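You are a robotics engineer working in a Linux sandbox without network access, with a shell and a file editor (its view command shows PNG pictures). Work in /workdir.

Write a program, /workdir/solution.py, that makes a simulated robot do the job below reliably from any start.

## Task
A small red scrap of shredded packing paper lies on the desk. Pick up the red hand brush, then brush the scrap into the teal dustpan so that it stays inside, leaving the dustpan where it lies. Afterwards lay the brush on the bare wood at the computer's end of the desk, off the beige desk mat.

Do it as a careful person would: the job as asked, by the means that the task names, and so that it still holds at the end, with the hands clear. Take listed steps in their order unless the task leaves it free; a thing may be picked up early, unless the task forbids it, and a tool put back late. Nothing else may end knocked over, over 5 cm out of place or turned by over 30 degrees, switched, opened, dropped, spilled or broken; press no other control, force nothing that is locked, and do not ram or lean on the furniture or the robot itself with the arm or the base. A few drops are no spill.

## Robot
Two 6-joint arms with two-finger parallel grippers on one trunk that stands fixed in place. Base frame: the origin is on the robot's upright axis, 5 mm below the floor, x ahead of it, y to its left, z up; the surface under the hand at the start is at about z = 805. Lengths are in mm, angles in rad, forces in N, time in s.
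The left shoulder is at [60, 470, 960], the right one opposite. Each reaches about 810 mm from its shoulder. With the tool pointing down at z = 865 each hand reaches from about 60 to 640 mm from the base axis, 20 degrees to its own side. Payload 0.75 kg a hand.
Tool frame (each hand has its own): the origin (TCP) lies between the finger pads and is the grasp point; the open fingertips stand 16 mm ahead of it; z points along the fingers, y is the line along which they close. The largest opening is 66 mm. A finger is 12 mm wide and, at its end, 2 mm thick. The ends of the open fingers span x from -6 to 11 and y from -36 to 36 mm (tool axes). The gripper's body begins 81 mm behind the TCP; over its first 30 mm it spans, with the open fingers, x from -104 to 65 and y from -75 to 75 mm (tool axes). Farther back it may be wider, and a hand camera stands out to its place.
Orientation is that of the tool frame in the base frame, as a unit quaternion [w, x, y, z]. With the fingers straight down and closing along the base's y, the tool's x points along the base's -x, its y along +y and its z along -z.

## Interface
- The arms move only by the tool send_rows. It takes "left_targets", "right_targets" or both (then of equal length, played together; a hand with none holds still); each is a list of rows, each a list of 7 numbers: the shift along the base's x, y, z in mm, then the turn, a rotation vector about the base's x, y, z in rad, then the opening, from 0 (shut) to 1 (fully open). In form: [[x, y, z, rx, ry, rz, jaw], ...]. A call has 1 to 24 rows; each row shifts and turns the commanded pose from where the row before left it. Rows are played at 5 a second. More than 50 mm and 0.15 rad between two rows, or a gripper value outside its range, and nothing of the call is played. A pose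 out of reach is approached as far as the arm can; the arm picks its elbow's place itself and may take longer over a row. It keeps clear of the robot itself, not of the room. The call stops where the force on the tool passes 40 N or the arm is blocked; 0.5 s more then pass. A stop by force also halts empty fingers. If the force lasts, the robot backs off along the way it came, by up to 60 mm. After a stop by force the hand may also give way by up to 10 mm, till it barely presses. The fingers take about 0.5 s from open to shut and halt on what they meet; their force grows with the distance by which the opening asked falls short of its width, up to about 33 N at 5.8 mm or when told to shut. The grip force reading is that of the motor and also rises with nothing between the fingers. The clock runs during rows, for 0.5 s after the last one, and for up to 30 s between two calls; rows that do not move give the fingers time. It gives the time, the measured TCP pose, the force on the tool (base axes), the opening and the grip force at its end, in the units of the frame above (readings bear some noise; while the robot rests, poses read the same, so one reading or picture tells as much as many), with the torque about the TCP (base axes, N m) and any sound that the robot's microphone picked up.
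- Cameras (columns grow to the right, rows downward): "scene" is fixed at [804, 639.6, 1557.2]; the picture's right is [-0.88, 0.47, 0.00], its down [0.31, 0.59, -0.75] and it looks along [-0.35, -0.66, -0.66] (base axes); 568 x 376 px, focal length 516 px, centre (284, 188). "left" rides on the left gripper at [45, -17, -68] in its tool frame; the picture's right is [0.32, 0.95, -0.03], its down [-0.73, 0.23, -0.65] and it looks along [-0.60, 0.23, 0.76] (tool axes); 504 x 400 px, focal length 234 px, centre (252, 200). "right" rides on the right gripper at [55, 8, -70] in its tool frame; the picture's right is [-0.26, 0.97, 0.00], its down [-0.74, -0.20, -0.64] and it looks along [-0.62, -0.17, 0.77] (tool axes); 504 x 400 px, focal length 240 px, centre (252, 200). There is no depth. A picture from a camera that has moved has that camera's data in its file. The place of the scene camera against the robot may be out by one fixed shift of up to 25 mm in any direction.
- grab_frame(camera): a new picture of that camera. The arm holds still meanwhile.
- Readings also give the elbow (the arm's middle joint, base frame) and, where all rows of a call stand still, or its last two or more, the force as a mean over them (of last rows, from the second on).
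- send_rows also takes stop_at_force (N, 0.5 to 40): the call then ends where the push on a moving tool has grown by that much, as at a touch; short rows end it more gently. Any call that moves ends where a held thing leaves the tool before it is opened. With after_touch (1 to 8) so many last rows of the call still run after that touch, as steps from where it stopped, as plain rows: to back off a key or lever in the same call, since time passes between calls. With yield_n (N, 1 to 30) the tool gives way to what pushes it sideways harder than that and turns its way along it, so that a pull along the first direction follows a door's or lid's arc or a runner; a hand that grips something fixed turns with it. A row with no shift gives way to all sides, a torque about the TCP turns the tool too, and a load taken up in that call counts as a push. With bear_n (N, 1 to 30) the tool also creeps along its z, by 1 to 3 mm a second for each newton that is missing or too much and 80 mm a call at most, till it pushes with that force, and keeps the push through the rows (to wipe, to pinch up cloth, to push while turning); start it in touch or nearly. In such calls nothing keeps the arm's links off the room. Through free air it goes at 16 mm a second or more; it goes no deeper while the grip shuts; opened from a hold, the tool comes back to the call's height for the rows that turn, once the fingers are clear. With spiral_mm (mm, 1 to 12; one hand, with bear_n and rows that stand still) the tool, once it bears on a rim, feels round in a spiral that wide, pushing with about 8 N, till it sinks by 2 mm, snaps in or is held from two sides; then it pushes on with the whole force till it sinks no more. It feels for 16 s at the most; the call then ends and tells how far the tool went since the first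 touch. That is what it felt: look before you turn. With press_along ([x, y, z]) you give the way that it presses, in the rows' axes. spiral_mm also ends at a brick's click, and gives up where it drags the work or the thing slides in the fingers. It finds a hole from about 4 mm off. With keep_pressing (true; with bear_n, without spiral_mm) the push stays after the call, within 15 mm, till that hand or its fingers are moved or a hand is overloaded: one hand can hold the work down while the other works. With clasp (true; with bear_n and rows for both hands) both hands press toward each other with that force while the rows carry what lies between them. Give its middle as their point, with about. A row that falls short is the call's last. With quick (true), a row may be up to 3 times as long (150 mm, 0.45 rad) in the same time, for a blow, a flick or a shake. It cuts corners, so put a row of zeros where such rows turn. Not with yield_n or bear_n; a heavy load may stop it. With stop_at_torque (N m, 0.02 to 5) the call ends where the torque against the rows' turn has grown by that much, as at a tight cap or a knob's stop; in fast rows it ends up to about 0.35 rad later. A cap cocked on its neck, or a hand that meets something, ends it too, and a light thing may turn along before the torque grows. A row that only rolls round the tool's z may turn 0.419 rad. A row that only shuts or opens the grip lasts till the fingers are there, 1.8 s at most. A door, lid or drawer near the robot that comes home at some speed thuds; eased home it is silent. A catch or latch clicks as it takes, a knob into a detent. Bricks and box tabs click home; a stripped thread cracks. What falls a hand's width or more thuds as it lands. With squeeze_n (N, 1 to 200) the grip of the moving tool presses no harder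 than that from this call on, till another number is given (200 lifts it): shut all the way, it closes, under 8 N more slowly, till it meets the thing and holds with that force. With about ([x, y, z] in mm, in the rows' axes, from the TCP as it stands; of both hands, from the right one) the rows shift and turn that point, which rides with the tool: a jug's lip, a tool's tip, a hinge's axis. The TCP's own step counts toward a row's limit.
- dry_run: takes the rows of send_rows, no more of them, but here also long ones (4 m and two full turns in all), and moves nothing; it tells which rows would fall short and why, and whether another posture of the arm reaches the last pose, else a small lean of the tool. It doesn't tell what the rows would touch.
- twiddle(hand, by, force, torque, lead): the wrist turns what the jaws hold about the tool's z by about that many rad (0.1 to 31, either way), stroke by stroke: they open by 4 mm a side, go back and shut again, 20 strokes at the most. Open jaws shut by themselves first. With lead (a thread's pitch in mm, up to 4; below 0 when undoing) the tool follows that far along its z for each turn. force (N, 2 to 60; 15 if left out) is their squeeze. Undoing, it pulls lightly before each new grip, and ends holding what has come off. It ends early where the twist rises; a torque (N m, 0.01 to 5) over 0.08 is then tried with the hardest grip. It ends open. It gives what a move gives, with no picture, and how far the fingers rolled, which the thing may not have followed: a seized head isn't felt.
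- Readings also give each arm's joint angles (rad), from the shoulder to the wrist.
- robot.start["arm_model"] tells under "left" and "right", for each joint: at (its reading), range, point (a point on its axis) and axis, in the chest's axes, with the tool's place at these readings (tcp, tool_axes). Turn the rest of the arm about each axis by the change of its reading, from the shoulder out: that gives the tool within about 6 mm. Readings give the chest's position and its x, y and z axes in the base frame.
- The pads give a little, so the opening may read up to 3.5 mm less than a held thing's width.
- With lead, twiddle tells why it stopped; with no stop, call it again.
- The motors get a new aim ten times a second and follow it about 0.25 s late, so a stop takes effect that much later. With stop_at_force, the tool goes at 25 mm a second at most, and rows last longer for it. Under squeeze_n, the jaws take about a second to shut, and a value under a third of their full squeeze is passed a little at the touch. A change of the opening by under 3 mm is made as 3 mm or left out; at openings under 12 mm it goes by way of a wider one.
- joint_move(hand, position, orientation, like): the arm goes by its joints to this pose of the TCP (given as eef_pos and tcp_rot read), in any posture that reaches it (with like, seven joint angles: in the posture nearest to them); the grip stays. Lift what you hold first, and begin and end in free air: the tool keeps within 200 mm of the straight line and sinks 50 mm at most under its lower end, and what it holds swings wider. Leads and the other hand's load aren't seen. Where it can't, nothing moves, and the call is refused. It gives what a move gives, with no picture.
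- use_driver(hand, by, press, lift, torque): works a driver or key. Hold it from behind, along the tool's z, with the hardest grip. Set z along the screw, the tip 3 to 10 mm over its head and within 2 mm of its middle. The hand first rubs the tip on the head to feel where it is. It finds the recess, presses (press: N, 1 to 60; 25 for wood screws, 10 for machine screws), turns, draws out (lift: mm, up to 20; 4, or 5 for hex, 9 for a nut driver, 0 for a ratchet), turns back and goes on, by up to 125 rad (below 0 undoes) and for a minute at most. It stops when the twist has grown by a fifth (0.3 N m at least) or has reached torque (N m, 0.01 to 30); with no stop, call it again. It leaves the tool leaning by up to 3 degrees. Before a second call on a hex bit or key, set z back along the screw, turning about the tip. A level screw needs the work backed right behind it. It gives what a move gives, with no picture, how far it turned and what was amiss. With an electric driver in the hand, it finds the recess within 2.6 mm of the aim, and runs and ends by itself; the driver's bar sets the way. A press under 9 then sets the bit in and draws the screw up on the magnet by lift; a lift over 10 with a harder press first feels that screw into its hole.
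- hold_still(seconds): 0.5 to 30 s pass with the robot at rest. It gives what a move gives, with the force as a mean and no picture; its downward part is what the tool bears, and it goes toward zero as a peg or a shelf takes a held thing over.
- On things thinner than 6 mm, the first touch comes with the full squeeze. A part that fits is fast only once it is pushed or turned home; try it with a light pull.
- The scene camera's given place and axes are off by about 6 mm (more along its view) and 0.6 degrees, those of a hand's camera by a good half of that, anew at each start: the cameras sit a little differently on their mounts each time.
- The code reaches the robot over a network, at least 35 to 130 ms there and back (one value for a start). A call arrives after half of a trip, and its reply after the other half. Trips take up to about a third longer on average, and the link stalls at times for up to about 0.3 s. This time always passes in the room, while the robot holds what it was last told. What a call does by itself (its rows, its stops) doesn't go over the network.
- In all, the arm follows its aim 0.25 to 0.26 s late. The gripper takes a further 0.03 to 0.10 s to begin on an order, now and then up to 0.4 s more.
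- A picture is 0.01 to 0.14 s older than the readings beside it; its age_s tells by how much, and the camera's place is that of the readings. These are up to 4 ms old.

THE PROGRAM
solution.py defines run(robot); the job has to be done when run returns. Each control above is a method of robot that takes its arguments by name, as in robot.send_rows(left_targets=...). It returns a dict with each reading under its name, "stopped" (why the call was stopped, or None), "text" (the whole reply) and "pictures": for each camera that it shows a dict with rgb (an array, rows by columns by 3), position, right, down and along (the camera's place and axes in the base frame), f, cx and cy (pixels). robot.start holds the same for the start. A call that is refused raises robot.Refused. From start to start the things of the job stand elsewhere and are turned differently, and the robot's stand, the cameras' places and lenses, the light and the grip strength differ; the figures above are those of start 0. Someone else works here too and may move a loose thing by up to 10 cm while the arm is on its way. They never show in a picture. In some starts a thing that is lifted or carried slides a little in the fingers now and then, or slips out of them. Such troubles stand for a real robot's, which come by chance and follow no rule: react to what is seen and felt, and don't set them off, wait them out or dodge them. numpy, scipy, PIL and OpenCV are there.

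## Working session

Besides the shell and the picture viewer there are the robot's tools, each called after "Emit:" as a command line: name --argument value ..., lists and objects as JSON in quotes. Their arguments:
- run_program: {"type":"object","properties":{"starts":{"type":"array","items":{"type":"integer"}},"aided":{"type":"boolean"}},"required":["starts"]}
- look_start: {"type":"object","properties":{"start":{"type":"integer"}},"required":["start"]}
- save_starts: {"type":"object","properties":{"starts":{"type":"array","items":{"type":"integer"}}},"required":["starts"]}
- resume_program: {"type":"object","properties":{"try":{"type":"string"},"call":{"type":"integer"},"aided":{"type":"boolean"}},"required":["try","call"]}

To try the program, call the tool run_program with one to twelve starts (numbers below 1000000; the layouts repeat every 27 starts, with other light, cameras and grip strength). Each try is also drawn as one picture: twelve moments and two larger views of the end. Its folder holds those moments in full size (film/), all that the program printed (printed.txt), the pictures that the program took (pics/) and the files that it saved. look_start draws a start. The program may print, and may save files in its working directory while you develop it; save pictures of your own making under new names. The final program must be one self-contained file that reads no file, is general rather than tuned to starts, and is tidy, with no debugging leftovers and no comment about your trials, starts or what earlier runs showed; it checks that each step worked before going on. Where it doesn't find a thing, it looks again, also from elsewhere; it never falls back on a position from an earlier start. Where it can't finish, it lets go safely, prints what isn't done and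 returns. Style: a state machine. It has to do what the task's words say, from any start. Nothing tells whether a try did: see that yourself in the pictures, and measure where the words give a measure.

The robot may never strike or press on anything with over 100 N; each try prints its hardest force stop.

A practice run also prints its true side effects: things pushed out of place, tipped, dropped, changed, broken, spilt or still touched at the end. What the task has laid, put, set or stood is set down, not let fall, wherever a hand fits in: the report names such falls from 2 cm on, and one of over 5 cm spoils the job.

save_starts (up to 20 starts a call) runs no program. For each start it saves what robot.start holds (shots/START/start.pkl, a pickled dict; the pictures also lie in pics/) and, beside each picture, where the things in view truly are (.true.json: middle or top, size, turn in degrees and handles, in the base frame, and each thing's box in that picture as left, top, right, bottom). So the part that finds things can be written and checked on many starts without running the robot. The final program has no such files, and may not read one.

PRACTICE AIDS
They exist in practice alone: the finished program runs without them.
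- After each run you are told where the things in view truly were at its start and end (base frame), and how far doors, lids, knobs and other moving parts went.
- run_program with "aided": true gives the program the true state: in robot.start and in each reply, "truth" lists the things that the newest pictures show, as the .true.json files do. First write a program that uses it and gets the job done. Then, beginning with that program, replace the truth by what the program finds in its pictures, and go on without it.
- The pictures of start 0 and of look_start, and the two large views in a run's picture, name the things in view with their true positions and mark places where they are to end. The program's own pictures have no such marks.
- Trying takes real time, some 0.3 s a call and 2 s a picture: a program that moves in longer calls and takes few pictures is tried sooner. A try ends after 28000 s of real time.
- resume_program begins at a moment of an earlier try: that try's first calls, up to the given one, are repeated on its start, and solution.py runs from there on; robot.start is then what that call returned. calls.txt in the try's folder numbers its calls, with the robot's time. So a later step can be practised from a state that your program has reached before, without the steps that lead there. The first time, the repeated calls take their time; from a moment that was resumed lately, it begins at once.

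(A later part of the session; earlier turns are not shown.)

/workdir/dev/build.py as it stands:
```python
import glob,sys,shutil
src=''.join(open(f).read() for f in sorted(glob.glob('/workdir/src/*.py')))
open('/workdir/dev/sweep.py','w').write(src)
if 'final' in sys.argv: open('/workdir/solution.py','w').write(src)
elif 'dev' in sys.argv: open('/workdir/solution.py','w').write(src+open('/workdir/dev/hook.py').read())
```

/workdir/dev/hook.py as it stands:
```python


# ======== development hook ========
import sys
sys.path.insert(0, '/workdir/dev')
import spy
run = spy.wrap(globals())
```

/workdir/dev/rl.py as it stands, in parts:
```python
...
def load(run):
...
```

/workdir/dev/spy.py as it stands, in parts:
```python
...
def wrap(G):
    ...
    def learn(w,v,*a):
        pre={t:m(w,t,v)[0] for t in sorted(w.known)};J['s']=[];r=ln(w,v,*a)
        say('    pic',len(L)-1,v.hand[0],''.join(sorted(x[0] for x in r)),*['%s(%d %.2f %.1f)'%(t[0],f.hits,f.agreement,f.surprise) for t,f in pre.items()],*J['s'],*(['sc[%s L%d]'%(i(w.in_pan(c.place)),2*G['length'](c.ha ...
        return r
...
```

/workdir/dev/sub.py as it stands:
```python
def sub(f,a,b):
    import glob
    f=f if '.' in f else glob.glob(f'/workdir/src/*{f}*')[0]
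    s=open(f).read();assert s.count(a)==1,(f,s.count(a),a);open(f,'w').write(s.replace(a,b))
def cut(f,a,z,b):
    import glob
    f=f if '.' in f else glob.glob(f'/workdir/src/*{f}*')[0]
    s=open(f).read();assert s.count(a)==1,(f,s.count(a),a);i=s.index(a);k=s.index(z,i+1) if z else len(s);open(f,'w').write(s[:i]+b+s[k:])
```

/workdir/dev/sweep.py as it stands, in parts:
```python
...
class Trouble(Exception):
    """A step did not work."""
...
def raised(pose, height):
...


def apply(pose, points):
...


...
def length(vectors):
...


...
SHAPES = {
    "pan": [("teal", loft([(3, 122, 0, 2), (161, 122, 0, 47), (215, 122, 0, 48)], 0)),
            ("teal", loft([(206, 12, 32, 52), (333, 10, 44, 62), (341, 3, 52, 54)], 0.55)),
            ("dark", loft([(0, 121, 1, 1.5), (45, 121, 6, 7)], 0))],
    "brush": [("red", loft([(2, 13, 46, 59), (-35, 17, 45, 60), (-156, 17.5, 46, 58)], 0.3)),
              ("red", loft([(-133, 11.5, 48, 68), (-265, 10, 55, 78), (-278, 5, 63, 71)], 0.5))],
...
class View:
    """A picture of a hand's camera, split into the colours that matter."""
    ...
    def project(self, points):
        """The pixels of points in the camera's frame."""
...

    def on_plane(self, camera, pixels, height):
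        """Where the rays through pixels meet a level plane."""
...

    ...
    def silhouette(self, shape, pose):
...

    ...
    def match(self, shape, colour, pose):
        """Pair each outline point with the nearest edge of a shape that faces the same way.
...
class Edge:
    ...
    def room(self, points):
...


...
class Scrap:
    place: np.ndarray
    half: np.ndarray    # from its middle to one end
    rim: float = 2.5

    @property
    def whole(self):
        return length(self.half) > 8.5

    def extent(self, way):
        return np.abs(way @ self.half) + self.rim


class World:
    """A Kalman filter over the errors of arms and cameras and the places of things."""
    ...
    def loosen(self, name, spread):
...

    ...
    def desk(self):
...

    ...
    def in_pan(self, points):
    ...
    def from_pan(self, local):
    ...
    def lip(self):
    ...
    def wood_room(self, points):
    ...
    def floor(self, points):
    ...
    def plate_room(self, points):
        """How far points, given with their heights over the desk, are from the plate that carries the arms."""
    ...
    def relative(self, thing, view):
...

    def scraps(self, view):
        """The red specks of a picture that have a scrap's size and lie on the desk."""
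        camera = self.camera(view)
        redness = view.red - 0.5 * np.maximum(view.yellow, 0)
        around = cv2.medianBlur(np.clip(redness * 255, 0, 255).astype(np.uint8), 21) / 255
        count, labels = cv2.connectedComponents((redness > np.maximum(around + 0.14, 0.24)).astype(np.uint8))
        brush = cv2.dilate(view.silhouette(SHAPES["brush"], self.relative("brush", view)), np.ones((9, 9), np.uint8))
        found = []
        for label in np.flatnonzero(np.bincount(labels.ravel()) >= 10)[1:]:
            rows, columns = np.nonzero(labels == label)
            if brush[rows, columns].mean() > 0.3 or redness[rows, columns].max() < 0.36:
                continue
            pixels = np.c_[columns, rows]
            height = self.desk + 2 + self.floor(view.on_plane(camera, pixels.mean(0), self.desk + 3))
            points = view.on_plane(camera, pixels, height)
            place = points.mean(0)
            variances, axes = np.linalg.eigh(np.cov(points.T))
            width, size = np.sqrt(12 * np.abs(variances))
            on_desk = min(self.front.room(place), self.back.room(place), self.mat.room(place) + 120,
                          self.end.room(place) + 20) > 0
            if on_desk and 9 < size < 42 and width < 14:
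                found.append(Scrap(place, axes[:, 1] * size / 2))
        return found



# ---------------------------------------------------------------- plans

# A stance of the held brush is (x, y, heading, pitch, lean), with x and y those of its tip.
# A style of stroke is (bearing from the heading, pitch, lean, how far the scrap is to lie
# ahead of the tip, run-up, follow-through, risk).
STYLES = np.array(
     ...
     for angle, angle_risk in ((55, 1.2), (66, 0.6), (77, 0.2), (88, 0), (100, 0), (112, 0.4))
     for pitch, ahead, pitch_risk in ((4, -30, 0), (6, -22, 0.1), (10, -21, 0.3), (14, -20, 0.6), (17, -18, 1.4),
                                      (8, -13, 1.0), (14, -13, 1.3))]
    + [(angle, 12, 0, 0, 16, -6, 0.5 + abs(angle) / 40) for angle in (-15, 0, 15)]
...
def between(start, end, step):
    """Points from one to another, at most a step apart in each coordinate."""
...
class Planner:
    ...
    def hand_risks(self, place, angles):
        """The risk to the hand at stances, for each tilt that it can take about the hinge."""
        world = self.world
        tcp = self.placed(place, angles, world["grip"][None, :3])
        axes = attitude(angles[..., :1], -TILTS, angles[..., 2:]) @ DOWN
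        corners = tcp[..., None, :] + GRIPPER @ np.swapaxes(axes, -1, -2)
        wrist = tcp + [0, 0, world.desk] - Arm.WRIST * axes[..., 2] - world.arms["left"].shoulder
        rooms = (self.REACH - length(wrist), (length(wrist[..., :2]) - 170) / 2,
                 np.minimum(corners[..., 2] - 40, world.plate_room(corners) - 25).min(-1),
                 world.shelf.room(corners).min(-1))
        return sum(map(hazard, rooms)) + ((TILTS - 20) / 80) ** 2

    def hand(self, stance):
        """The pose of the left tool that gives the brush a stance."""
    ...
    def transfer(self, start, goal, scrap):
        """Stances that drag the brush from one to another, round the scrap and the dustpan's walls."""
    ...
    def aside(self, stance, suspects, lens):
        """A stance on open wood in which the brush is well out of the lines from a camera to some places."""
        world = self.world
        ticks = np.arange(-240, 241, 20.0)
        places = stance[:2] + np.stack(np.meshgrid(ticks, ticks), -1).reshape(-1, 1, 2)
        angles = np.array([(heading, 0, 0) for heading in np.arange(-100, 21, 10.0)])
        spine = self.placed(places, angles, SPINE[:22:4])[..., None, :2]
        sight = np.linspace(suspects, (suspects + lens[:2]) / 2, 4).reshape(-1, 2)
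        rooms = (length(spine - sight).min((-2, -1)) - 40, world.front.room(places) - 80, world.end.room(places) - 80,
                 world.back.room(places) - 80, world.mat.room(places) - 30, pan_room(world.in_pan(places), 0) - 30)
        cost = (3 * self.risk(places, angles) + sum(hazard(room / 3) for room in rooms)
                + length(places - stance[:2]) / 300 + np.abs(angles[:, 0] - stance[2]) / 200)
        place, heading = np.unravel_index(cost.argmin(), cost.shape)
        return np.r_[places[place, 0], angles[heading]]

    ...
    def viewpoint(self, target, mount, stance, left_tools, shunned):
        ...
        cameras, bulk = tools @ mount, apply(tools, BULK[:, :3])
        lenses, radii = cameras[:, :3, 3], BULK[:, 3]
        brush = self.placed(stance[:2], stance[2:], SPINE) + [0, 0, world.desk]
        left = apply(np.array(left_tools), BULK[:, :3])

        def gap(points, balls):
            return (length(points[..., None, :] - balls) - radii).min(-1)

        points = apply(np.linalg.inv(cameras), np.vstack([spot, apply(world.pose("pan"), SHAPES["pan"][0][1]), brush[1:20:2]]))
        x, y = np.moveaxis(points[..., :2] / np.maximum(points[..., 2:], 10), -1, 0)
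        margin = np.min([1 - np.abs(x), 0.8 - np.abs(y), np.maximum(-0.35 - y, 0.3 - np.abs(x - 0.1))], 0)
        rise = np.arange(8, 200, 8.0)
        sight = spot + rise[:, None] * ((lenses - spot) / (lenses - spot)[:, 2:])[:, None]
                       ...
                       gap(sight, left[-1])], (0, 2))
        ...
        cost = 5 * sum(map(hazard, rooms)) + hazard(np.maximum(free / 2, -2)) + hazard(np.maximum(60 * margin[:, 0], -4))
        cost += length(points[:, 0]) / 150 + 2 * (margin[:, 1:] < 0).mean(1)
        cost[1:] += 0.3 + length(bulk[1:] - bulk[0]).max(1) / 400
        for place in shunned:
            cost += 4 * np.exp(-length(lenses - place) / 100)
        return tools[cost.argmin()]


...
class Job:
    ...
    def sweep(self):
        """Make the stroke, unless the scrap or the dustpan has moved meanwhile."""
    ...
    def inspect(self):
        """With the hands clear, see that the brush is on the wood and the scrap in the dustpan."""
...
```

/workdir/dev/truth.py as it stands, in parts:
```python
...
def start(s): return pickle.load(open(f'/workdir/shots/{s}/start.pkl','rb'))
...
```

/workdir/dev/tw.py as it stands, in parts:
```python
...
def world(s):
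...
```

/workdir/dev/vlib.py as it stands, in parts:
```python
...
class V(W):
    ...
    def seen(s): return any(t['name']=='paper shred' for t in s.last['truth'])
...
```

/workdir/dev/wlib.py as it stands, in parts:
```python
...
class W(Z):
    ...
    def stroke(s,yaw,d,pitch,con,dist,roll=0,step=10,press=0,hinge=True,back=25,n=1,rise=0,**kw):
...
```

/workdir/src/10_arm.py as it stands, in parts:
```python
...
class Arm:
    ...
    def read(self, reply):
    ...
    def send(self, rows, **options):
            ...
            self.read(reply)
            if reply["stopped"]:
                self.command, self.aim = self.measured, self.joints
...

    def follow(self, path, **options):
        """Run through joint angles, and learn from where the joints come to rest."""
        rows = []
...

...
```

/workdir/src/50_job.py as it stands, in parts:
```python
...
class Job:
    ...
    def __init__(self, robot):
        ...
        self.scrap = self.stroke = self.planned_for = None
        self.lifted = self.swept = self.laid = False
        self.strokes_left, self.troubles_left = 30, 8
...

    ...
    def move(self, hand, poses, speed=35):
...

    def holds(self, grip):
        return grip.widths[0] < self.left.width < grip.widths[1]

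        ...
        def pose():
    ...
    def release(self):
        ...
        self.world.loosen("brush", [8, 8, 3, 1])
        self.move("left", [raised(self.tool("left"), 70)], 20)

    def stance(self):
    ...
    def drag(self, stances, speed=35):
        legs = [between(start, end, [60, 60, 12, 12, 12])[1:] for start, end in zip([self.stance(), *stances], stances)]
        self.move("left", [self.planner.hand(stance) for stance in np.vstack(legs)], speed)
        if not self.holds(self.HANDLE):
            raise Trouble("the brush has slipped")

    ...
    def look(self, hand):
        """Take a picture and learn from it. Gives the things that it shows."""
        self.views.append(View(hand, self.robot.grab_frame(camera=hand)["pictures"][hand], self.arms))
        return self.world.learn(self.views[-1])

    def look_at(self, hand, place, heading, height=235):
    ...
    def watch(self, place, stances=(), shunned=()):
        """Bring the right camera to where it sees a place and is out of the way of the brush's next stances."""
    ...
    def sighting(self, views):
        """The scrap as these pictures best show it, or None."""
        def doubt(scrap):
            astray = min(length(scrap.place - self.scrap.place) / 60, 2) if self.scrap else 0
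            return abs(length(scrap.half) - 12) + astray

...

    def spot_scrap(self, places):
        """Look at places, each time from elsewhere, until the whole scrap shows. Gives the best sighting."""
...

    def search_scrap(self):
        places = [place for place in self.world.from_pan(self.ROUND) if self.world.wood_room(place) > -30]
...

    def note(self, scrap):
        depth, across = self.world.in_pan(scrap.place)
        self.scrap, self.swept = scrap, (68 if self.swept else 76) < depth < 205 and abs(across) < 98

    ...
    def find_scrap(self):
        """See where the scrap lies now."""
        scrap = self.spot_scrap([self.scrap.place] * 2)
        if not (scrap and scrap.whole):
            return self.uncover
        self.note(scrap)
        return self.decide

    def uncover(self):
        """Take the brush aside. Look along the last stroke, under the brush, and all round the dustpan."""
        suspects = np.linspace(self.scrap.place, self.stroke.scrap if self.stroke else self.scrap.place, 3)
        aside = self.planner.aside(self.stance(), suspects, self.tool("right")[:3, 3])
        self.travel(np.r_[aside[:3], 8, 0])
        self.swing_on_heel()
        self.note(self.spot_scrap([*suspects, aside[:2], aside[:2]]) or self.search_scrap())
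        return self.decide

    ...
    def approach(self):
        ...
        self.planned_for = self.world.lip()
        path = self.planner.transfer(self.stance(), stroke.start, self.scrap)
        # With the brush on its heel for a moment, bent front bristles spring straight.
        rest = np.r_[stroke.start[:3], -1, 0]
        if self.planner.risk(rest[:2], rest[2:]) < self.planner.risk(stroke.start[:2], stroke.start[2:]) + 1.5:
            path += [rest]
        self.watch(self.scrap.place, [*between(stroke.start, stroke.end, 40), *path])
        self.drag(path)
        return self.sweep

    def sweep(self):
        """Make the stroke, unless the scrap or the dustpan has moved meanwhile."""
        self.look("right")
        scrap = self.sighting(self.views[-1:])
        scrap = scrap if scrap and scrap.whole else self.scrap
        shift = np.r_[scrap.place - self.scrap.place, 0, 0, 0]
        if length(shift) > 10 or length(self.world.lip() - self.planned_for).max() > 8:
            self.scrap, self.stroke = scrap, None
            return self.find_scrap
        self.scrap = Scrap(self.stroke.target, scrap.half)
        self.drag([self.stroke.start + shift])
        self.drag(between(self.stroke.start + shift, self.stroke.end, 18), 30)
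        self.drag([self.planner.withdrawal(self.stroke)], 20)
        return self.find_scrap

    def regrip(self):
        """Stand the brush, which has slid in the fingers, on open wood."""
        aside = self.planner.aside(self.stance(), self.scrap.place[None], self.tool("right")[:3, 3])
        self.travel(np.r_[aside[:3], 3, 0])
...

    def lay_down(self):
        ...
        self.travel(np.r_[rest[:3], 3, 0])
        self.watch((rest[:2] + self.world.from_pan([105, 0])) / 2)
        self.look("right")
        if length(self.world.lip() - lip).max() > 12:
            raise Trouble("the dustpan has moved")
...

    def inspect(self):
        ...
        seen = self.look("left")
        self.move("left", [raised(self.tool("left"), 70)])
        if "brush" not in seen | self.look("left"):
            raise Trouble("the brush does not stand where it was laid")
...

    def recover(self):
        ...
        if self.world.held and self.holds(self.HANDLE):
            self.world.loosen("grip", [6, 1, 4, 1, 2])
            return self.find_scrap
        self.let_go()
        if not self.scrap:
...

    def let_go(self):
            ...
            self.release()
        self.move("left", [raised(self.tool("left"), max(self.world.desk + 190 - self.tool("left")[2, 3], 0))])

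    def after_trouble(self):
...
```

```bash
cd /workdir && python - <<'E'
import pickle,re
for r,ns in(('78',(46,47,48,71,84,88,94)),('56',(34,)),('58',(28,))):
    L=pickle.load(open(f'/workdir/runs/031_start{r}/log.pkl','rb'))
    for n in ns:
        d=L[n];print(r,n,[l[:330] for l in d['text'].split('\n') if not re.match('left_|right_|t:|chest',l)],d['left_eef_pos'],d['left_joint angles'])
print([k for k in d if not re.match('left_|right_',k)])
E
```

```text
78 46 ["left joints allow a turn about the tool's z of: [4.538, -1.396]"] [194.7, 52.2, 899.7] [1.452, 0.312, 0.0, 1.772, -0.522, 1.011, 1.539]
78 47 ["left joints allow a turn about the tool's z of: [4.538, -1.396]"] [184.3, 33.8, 899.2] [1.484, 0.365, 0.0, 1.691, -0.515, 1.051, 1.552]
78 48 ["left hand out of reach, approached as far as the arm can: row 4 (row 4: the arm would meet the robot's body; short by 3.0 mm and 0.0 rad)", "left joints allow a turn about the tool's z of: [0.0, 0.0]"] [171.1, 30.6, 857.7] [1.487, 0.426, 0.0, 1.733, -0.476, 0.934, 1.56]
78 71 ["left hand out of reach, approached as far as the arm can: row 1 (row 1: the arm would meet the robot's body; short by 31.0 mm and 0.07 rad)", "left joints allow a turn about the tool's z of: [0.0, 0.0]"] [170.9, 30.8, 856.3] [1.487, 0.428, 0.0, 1.733, -0.475, 0.934, 1.56]
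78 84 ["left hand out of reach, approached as far as the arm can: row 4 (row 4: the arm would meet the robot's body; short by 8.0 mm and 0.0 rad)", "left joints allow a turn about the tool's z of: [4.538, -1.396]"] [78.7, 52.9, 852.5] [1.66, 0.443, 0.0, 1.7, -0.316, 1.127, 1.576]
78 88 ["left hand out of reach, approached as far as the arm can: row 1 (row 1: the arm would meet the robot's body; short by 9.0 mm and 0.052 rad)", "left joints allow a turn about the tool's z of: [0.0, -0.873]"] [78.5, 52.9, 852.1] [1.66, 0.443, 0.0, 1.7, -0.316, 1.126, 1.578]
78 94 ['left hand out of reach, approached as far as the arm can: row 4 (row 4: the arm is stretched; short by 5.0 mm and 0.035 rad)', "left joints allow a turn about the tool's z of: [4.538, -1.571]"] [118.1, -99.1, 916.7] [1.593, 1.093, 0.0, 0.286, -0.377, 1.854, 1.52]
56 34 ["left hand out of reach, approached as far as the arm can: row 15 (row 15: the arm would meet the robot's body; short by 6.0 mm and 0.017 rad)", "left joints allow a turn about the tool's z of: [0.0, -0.175]"] [185.0, 126.7, 855.7] [1.382, 0.18, 0.0, 2.119, -0.435, 0.764, 1.531]
58 28 ["left hand out of reach, approached as far as the arm can: row 17 (row 17: the arm would meet the robot's body; short by 4.0 mm and 0.0 rad)", "left joints allow a turn about the tool's z of: [3.84, -2.094]"] [162.2, 146.0, 858.2] [1.34, 0.045, 0.0, 2.286, -0.237, 0.576, 0.885]
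['stopped', 'text', 't', 'left hand out of reach, approached as far as the arm can', "left joints allow a turn about the tool's z of", 'chest position', 'chest axes', 'truth', 'call']
```

```bash
cd /workdir/dev
python - <<'E'
from sub import *
cut('world','    def scraps(self, view):',None,'''    def scraps(self, view):
        """The specks of a picture that are redder than all around them, have a scrap's size and lie on the desk."""
        camera = self.camera(view)
        redness = cv2.GaussianBlur(view.red - 0.5 * np.maximum(view.yellow, 0), (0, 0), 0.9)
        ground = cv2.morphologyEx(redness, cv2.MORPH_OPEN, cv2.getStructuringElement(cv2.MORPH_ELLIPSE, (13, 13)))
        excess = redness - ground
        labels, _ = ndimage.label(excess > 0.1, np.ones((3, 3)))
        brush = cv2.dilate(view.silhouette(SHAPES["brush"], self.relative("brush", view)), np.ones((9, 9), np.uint8))
        found = []
        for label in np.flatnonzero(np.bincount(labels.ravel()) >= 14)[1:]:
            speck = labels == label
            peak = excess[speck].max()
            pixels = np.argwhere(speck & (excess > 0.35 * peak))[:, ::-1]
            height = self.desk + 2 + self.floor(view.on_plane(camera, pixels.mean(0), self.desk + 3))
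            points = view.on_plane(camera, pixels, height)
            place = points.mean(0)
            on_desk = min(self.front.room(place), self.back.room(place) + 3, self.mat.room(place) + 120,
                          self.end.room(place) + 10) > 0
            if not on_desk or len(pixels) < 8 or brush[speck].mean() > 0.3:
                continue
            variances, axes = np.linalg.eigh(np.cov(points.T))
            width, size = np.sqrt(12 * np.abs(variances))
            distance = cv2.distanceTransform((~speck).astype(np.uint8), cv2.DIST_L2, 3)
            ring = (distance > 2) & (distance < 5)
            contrast = redness[speck].max() - np.percentile(redness[ring], 92)
            darker = np.median(view.rgb[speck, 1]) < np.median(view.rgb[ring, 1]) or redness[speck].max() > 0.25
            if 10 < size < 36 and width < 14 and contrast > 0.12 and darker:
                found.append(Scrap(place, axes[:, 1] * size / 2, contrast=contrast))
        return found

''')
sub('world',"    rim: float = 2.5\n","    rim: float = 2.5\n    contrast: float = 0.0\n")
E
python build.py; cat > e15.py <<'E'
import sys,glob,pickle
from sweep import *
from multiprocessing import Pool
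def crop(w,v,pic,p,txt):
    px=v.project(apply(np.linalg.inv(w.camera(v)),np.r_[p,w.desk+2+w.floor(p)]))
    if not(0<px[0]<504 and 0<px[1]<400): return None
    im=cv2.resize(cv2.getRectSubPix(np.asarray(pic['rgb'],np.uint8),(50,50),tuple(px.round()+.5)),None,fx=2,fy=2)[...,::-1].copy()
    for k,t in enumerate(txt): cv2.putText(im,t,(1,10+86*k),0,.35,(0,255,255))
    return im
def one(f):
    hit=[];fp=[];miss=[]
    for name,n,w,cam,pic,T in pickle.load(open(f,'rb')):
        if 'pan' not in w.known: continue
        v=View(cam,pic,w.arms);ok=False
        for s in w.scraps(v):
            d=length(w.camera(v)[:3,3]-np.r_[s.place,w.desk])
            if T is not None and length(w.in_pan(s.place)-T)<18: ok=True;hit.append((length(w.in_pan(s.place)-T),2*length(s.half),s.contrast,d))
            else: fp.append((s.contrast,crop(w,v,pic,s.place,[f'{name[9:]} {n}'+'?'*(T is None),'L%d c%.2f'%(2*length(s.half),s.contrast)])))
        if T is not None and not ok: miss.append(crop(w,v,pic,w.from_pan(T),[f'{name[9:]} {n}','d%d'%length(w.camera(v)[:3,3]-np.r_[w.from_pan(T),w.desk])]))
    return hit,fp,miss
R=Pool(2).map(one,sorted(glob.glob('data/%s*.pkl'%(sys.argv[1] if len(sys.argv)>1 else ''))));hit,fp,miss=[sum((r[k] for r in R),[]) for k in range(3)]
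fp=[m for c,m in sorted(fp,key=lambda e:-e[0]) if m is not None];miss=[m for m in miss if m is not None and m[40:60,40:60].max()>75]
print(len(hit),len(fp),len(miss));print(np.percentile(hit,[2,10,50,90,98],axis=0).round(2).T)
ims=(fp[:48]+[miss[0]*0]*48)[:48 if len(fp)>32 else 32 if len(fp)>16 else 16]+miss[::len(miss)//48+1];ims+=[ims[0]*0]*(-len(ims)%16)
cv2.imwrite('m.png',np.vstack([np.hstack(ims[k:k+16]) for k in range(0,len(ims),16)]))
E
time OMP_NUM_THREADS=1 python e15.py
```

```text
263 73 96
[[4.1000e-01 7.6000e-01 2.0900e+00 4.7600e+00 1.0890e+01]
 [1.1870e+01 1.6160e+01 2.3000e+01 2.7080e+01 2.9430e+01]
 [1.3000e-01 1.7000e-01 3.8000e-01 6.1000e-01 9.3000e-01]
 [2.8958e+02 3.0465e+02 3.6394e+02 4.8682e+02 5.2378e+02]]
real	0m25.133s
user	0m40.863s
sys	0m1.214s
```

View /workdir/dev/m.png

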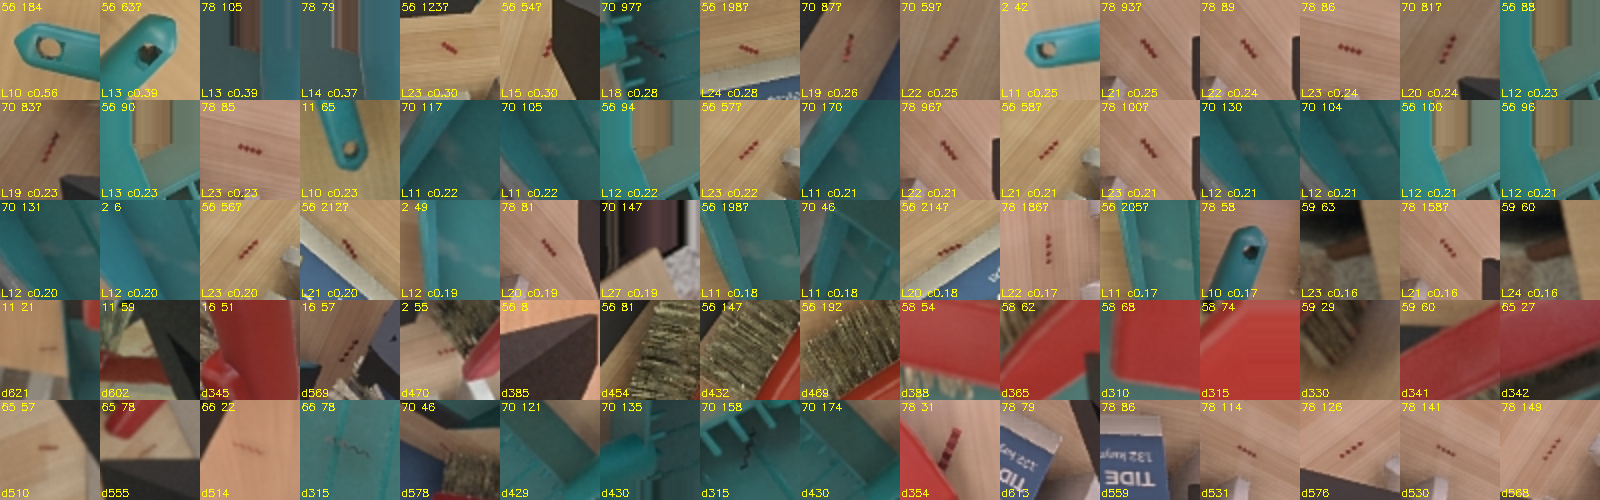

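```bash
cd /workdir/dev && python - <<'E'
from sub import *
cut('world','    def scraps(self, view):',None,'''    def scraps(self, view):
        """The specks of a picture that are redder than all around them, have a scrap's shape and lie on the desk."""
        camera = self.camera(view)
        redness = cv2.GaussianBlur(view.red - 0.5 * np.maximum(view.yellow, 0), (0, 0), 0.9)
        dark_red = redness - 0.3 * cv2.GaussianBlur(np.log(view.rgb[..., 1] + 8), (0, 0), 0.9)
        excess = cv2.morphologyEx(dark_red, cv2.MORPH_TOPHAT, cv2.getStructuringElement(cv2.MORPH_ELLIPSE, (13, 13)))
        labels, _ = ndimage.label(excess > 0.11, np.ones((3, 3)))
        barred = cv2.dilate(view.silhouette(SHAPES["brush"], self.relative("brush", view)), np.ones((5, 5), np.uint8))
        barred = np.pad(barred[4:-4, 4:-4], 4, constant_values=1)
        found = []
        for label in np.flatnonzero(np.bincount(labels.ravel()) >= 14)[1:]:
            speck = labels == label
            pixels = np.argwhere(speck & (excess > 0.35 * excess[speck].max()))[:, ::-1]
            height = self.desk + 2 + self.floor(view.on_plane(camera, pixels.mean(0), self.desk + 3))
            points = view.on_plane(camera, pixels, height)
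            place = points.mean(0)
            on_desk = min(self.front.room(place) - 4, self.back.room(place) + 3, self.mat.room(place) + 120,
                          self.end.room(place) + 10) > 0
            if not on_desk or len(pixels) < 8 or barred[speck].mean() > 0.15:
                continue
            variances, axes = np.linalg.eigh(np.cov(points.T))
            width, size = np.sqrt(12 * np.abs(variances))
            distance = cv2.distanceTransform((~speck).astype(np.uint8), cv2.DIST_L2, 3)
            ring = (distance > 2) & (distance < 5)
            tint, contrast = (image[speck].max() - np.percentile(image[ring], 90) for image in (redness, dark_red))
            if max(14, 1.6 * width) < size < 36 and tint > 0.07 and contrast > 0.12:
                found.append(Scrap(place, axes[:, 1] * size / 2, contrast=contrast))
        return found

''')
sub('e15.py',"            else: fp.append(","            elif T is not None and 'start78' not in name or s.contrast<.2 or length(s.half)<9: fp.append(")
sub('e15.py',"if T is not None and not ok:","if T is not None and not ok and 'start78' not in name and not v.masks['red'][tuple(np.clip(v.project(apply(np.linalg.inv(w.camera(v)),np.r_[w.from_pan(T),w.desk]))[::-1].astype(int),0,[399,503]))]:")
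sub('e15.py',"from multi","np.set_printoptions(suppress=True)\nfrom multi")
E
python build.py; OMP_NUM_THREADS=1 python e15.py
```

```text
271 62 56
[[  0.45   0.81   1.99   4.71   9.96]
 [ 14.58  20.11  23.42  27.43  30.12]
 [  0.17   0.22   0.45   0.81   1.04]
 [288.27 303.82 375.39 514.62 576.93]]
```

View /workdir/dev/m.png

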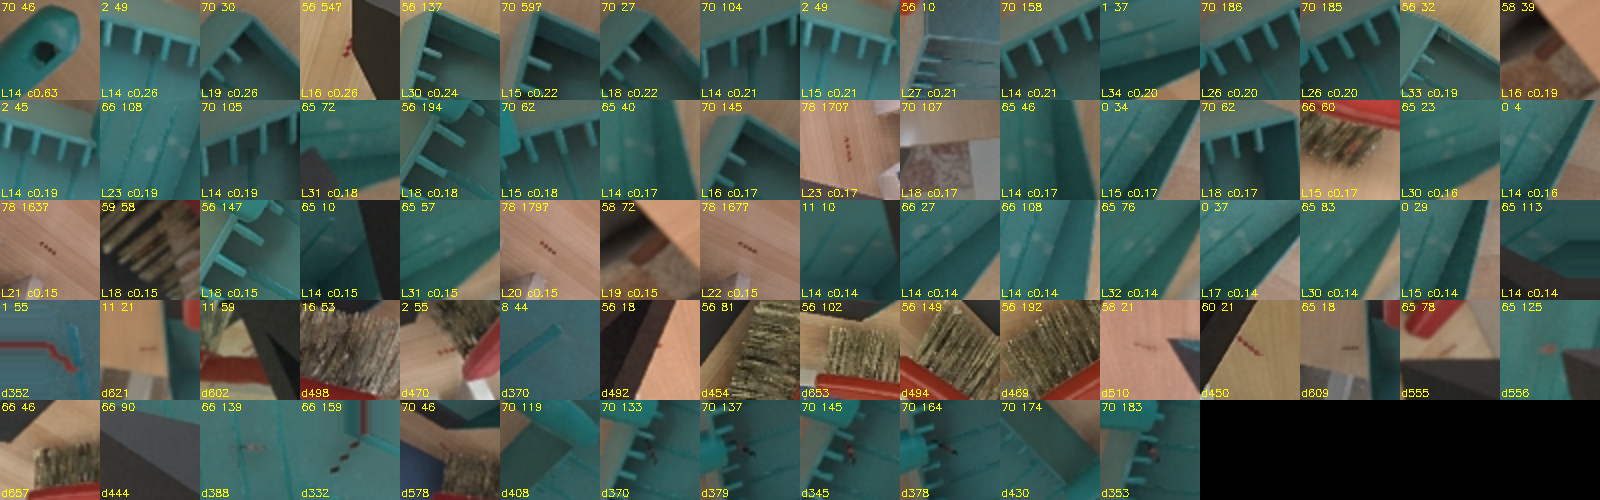

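```bash
cd /workdir/dev && cat > e16.py <<'E'
import sys,glob,pickle,sweep,inspect,textwrap
from sweep import *
from multiprocessing import Pool
src=textwrap.dedent(inspect.getsource(World.scraps)).replace('contrast=contrast','contrast=(np.median(redness[ring]),tint,contrast,redness[speck].max(),size,width,excess[speck].mean())');exec(src,vars(sweep));World.scraps=sweep.scraps
def one(f):
    R=[]
    for name,n,w,cam,pic,T in pickle.load(open(f,'rb')):
        if 'pan' not in w.known or T is None or 'start78' in name: continue
        for s in w.scraps(View(cam,pic,w.arms)): R.append((length(w.in_pan(s.place)-T)<18,*s.contrast))
    return R
R=np.array(sum(Pool(2).map(one,sorted(glob.glob('data/*.pkl'))),[]));np.set_printoptions(suppress=True,precision=2,linewidth=150)
for nm,m in(('teal',R[:,1]<-.15),('other',R[:,1]>=-.15)):
    for t in(1,0):
        X=R[m&(R[:,0]==t)];print(nm,t,len(X));print(np.percentile(X[:,1:],[0,5,25,75] if t else [50,90,97,100],axis=0))
E
OMP_NUM_THREADS=1 python e16.py
```

```text
teal 1 98
[[-0.66  0.1   0.2  -0.39 14.11  3.06  0.16]
 [-0.62  0.14  0.22 -0.37 14.54  3.1   0.2 ]
 [-0.51  0.3   0.36 -0.11 22.72  5.08  0.23]
 [-0.44  0.59  0.69  0.17 27.71  8.1   0.35]]
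teal 0 43
[[-0.61  0.12  0.17 -0.37 17.37  8.6   0.16]
 [-0.47  0.16  0.21 -0.29 32.11  9.78  0.24]
 [-0.4   0.21  0.26 -0.24 33.41 14.47  0.26]
 [-0.38  0.29  0.63 -0.23 34.28 16.41  0.3 ]]
other 1 137
[[-0.02  0.08  0.14  0.17 14.63  4.5   0.14]
 [ 0.03  0.13  0.22  0.2  20.01  4.71  0.17]
 [ 0.05  0.22  0.33  0.3  21.53  5.31  0.23]
 [ 0.08  0.45  0.63  0.53 24.1   7.51  0.36]]
other 0 8
[[ 0.03  0.11  0.15  0.19 18.6   6.38  0.16]
 [ 0.04  0.15  0.18  0.23 21.58  8.33  0.19]
 [ 0.05  0.16  0.19  0.23 23.37 10.88  0.19]
 [ 0.05  0.16  0.19  0.23 24.13 11.97  0.19]]
```

```bash
cd /workdir/dev && python - <<'E'
from sub import *
cut('world','            tint, contrast = (image','        return found\n','''            stand_out = np.mean([image[speck].max() - np.percentile(image[ring], 90) for image in (redness, dark_red)])
            contrast = stand_out / (0.8 - min(np.median(redness[ring]), 0.1))
            if max(14, 1.6 * width) < size < 36 and contrast > 0.2:
                found.append(Scrap(place, axes[:, 1] * size / 2, contrast=contrast))
''')
sub('world','''    def whole(self):
        return length(self.half) > 8.5''','''    def plain(self):
        """Whether it was seen whole and beyond doubt."""
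        return length(self.half) > 9 and self.contrast > 0.23''')
cut('arm','            if reply["stopped"]:','    def follow(','''            trouble = reply["stopped"] or next((key for key in reply if "out of reach" in key), None)
            if trouble:
                self.command, self.aim = self.measured, self.joints
                raise Trouble(trouble)

''')
sub('plan','''((4, -30, 0), (6, -22, 0.1), (10, -21, 0.3), (14, -20, 0.6), (17, -18, 1.4),
                                      (8, -13, 1.0), (14, -13, 1.3))]''','''((4, -28, 0), (6, -21, 0.1), (10, -16, 0.3), (14, -13, 0.7), (17, -11, 1.5))]''')
sub('plan',"world.plate_room(corners) - 25).min(-1),\n","world.plate_room(corners) - 35).min(-1), world.plate_room(tcp) - 40,\n")
cut('plan','        points = apply(np.linalg.inv(cameras), np.vstack([spot','        rise = np.arange','''        wanted = np.vstack([spot, apply(world.pose("pan"), SHAPES["pan"][0][1]), brush[1:20:2]])
        points = apply(np.linalg.inv(cameras), wanted)
        x, y = np.moveaxis(points[..., :2] / np.maximum(points[..., 2:], 10), -1, 0)
        rays = points @ mount[:3, :3].T
        by_fingers = mount[:3, 3] + rays * (9 - mount[0, 3]) / np.minimum(rays[..., :1], -1)
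        margin = np.min([0.95 - np.abs(x), 0.75 - np.abs(y),
                         np.maximum(by_fingers[..., 2] - 25, 2 * (24 - np.abs(by_fingers[..., 1]))) / 150], 0)
''')
sub('plan',"        cost += length(points[:, 0]) / 150 + 2 * (margin[:, 1:] < 0).mean(1)\n","        cost += length(lenses - spot) ** 2 / (lenses - spot)[:, 2] / 200 + 3 * (margin[:, 1:] < 0).mean(1)\n")
sub('plan',"np.abs(angles[:, 0] - stance[2]) / 200)","np.abs(angles[:, 0] + 80) / 40)")
sub('plan',"cost += 4 * np.exp(-length(lenses - place) / 100)","cost += 4 * np.exp(-length(lenses - place) / 60)")
f='../src/50_job.py';s=open(f).read().replace('.whole','.plain');open(f,'w').write(s)
sub('job','''        self.move("left", [self.planner.hand(stance) for stance in np.vstack(legs)], speed)
''','''        self.seen.clear()
        self.move("left", [self.planner.hand(stance) for stance in np.vstack(legs)], speed)
''')
sub('job',"        return self.world.learn(self.views[-1])\n","        shown = self.world.learn(self.views[-1])\n        self.seen |= shown\n        return shown\n")
sub('job',"        self.lifted = self.swept","        self.seen = set()   # since the brush last moved\n        self.lifted = self.swept")
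sub('job',"return abs(length(scrap.half) - 12) + astray","return 5 * (not scrap.plain) + abs(length(scrap.half) - 12) / 2 - 3 * scrap.contrast + astray")
cut('job','    def spot_scrap(','    def note(','''    def glances(self, places):
        """Look at one place after another, and from elsewhere when a place comes up again."""
        tried = []
        for place in places:
            self.watch(place, shunned=[lens for spot, lens in tried if length(spot - place) < 50])
            self.look("right")
            tried.append((place, self.world.camera(self.views[-1])[:3, 3]))
            yield self.views[-len(tried):]

    def confirm(self, thing, middle):
        """Make sure that a picture has shown a thing since the brush last moved."""
        glances = self.glances([apply(self.world.pose(thing), [middle, 0, 0])[:2]] * 4)
        while thing not in self.seen:
            if not next(glances, None):
                raise Trouble(f"the {thing} is not where it should be")

    def spot_scrap(self, places):
        """The best sighting of the scrap at some places, or None. A doubtful one gets a closer look."""
        scrap = None
        for views in self.glances(places):
            scrap = self.sighting(views)
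            if scrap and not scrap.plain:
                scrap = self.sighting(views + next(self.glances([scrap.place])))
            if scrap and scrap.plain:
                break
        return scrap

    def search_scrap(self):
        scrap = self.spot_scrap([place for place in self.world.from_pan(self.ROUND) if self.world.wood_room(place) > -30])
        if not scrap:
            raise Trouble("the scrap is not in sight")
        return scrap

    def suspects(self):
        """Where the last stroke may have left the scrap."""
        origin = self.stroke.scrap if self.stroke else self.scrap.place
        return np.array([self.scrap.place, origin, (origin + self.scrap.place) / 2, self.scrap.place])

''')
cut('job','''        """The best sighting of the scrap at some places''','    def search_scrap','''        """Look at places until the scrap shows plainly. Gives the best sighting, or None."""
        scrap = None
        for views in self.glances(places):
            scrap = self.sighting(views)
            if scrap and scrap.plain:
                break
        return scrap

''')
sub('job',"self.scrap, self.swept = scrap, (68 if","self.scrap, self.swept = scrap, scrap.plain and (68 if")
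sub('job','''        scrap = self.spot_scrap([self.scrap.place] * 2)
        if not (scrap and scrap.plain):
            return self.uncover
''','''        scrap = self.spot_scrap(self.suspects())
        if not (scrap and scrap.plain):
            self.look("left")
            scrap = self.sighting(self.views[-1:])
        self.confirm("pan", 120)
        self.confirm("brush", -60)
        if not (scrap and scrap.plain):
            return self.uncover
''')
sub('job',"        suspects = np.linspace(self.scrap.place, self.stroke.scrap if self.stroke else self.scrap.place, 3)\n","")
sub('job',"aside(self.stance(), suspects,","aside(self.stance(), self.suspects(),")
sub('job',"self.note(self.spot_scrap([*suspects, aside[:2], aside[:2]]) or self.search_scrap())\n","scrap = self.spot_scrap([*self.suspects(), aside[:2], aside[:2]]) or self.search_scrap()\n        self.confirm(\"pan\", 120)\n        self.note(scrap)\n")
cut('job','        path = self.planner.transfer(self.stance(), stroke.start','    def regrip(','''        path = self.planner.transfer(self.stance(), stroke.start, self.scrap)
        # Upright, the brush does not hide the scrap; on its heel, bent front bristles also spring straight.
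        risk = self.planner.risk(stroke.start[:2], stroke.start[2:])
        pauses = [np.r_[stroke.start[:3], pitch, 0] for pitch in (-1, stroke.start[3])]
        path += [pause for pause in pauses if self.planner.risk(pause[:2], pause[2:]) < risk + 1.5][:1]
        self.watch(self.scrap.place, path)
        self.drag(path)
        return self.sweep

    def sweep(self):
        """Look once more and make the stroke, unless the scrap or the dustpan has moved meanwhile."""
        scrap = self.spot_scrap([self.scrap.place])
        scrap = scrap if scrap and scrap.plain else self.scrap
        self.confirm("brush", -60)
        shift = np.r_[scrap.place - self.scrap.place, 0, 0, 0]
        if length(shift) > 10 or length(self.world.lip() - self.planned_for).max() > 8:
            self.scrap, self.stroke = scrap, None
            return self.find_scrap
        path, withdrawal = between(self.stroke.start + shift, self.stroke.end, 18), self.planner.withdrawal(self.stroke)
        self.watch(self.stroke.target, [*path, withdrawal])
        self.scrap = Scrap(self.stroke.target, scrap.half)
        self.drag(path[:1])
        self.drag(path, 30)
        self.drag([withdrawal], 20)
        return self.find_scrap

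''')
sub('job','''        self.watch((rest[:2] + self.world.from_pan([105, 0])) / 2)
        self.look("right")
''','''        self.confirm("brush", -60)
        self.confirm("pan", 120)
''')
sub('job','''            self.world.loosen("grip", [6, 1, 4, 1, 2])
''','''            self.world.loosen("grip", [6, 1, 4, 1, 2])
            self.drag([np.maximum(self.stance(), [-np.inf, -np.inf, -np.inf, 12, -np.inf])], 15)
''')
sub('job',"self.drag([np.maximum(self.stance(), [-np.inf, -np.inf, -np.inf, 12, -np.inf])], 15)","self.lift_to(120)")
sub('job','''        self.move("left", [raised(self.tool("left"), max(self.world.desk + 190 - self.tool("left")[2, 3], 0))])
''','''        self.lift_to(190)
''')
sub('job','''    def holds(self''','''    def lift_to(self, height):
        """Raise the left tool to at least a height over the desk."""
        tool = self.tool("left")
        self.move("left", [raised(tool, max(self.world.desk + height - tool[2, 3], 0))], 20)

    def holds(self''')
sub('job','''        self.move("left", [raised(self.tool("left"), 70)], 20)
''','''        self.lift_to(135)
''')
sub('job','''        self.move("left", [raised(self.tool("left"), 70)])
''','''        self.lift_to(205)
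''')
sub('spy.py',"'sc[%s L%d]'%(i(w.in_pan(c.place)),2*G['length'](c.half))","'sc[%s L%d c%.2f d%d]'%(i(w.in_pan(c.place)),2*G['length'](c.half),c.contrast,G['length'](w.camera(v)[:3,3]-np.r_[c.place,w.desk]))")
E
python build.py dev
```

```text
(no output)
```

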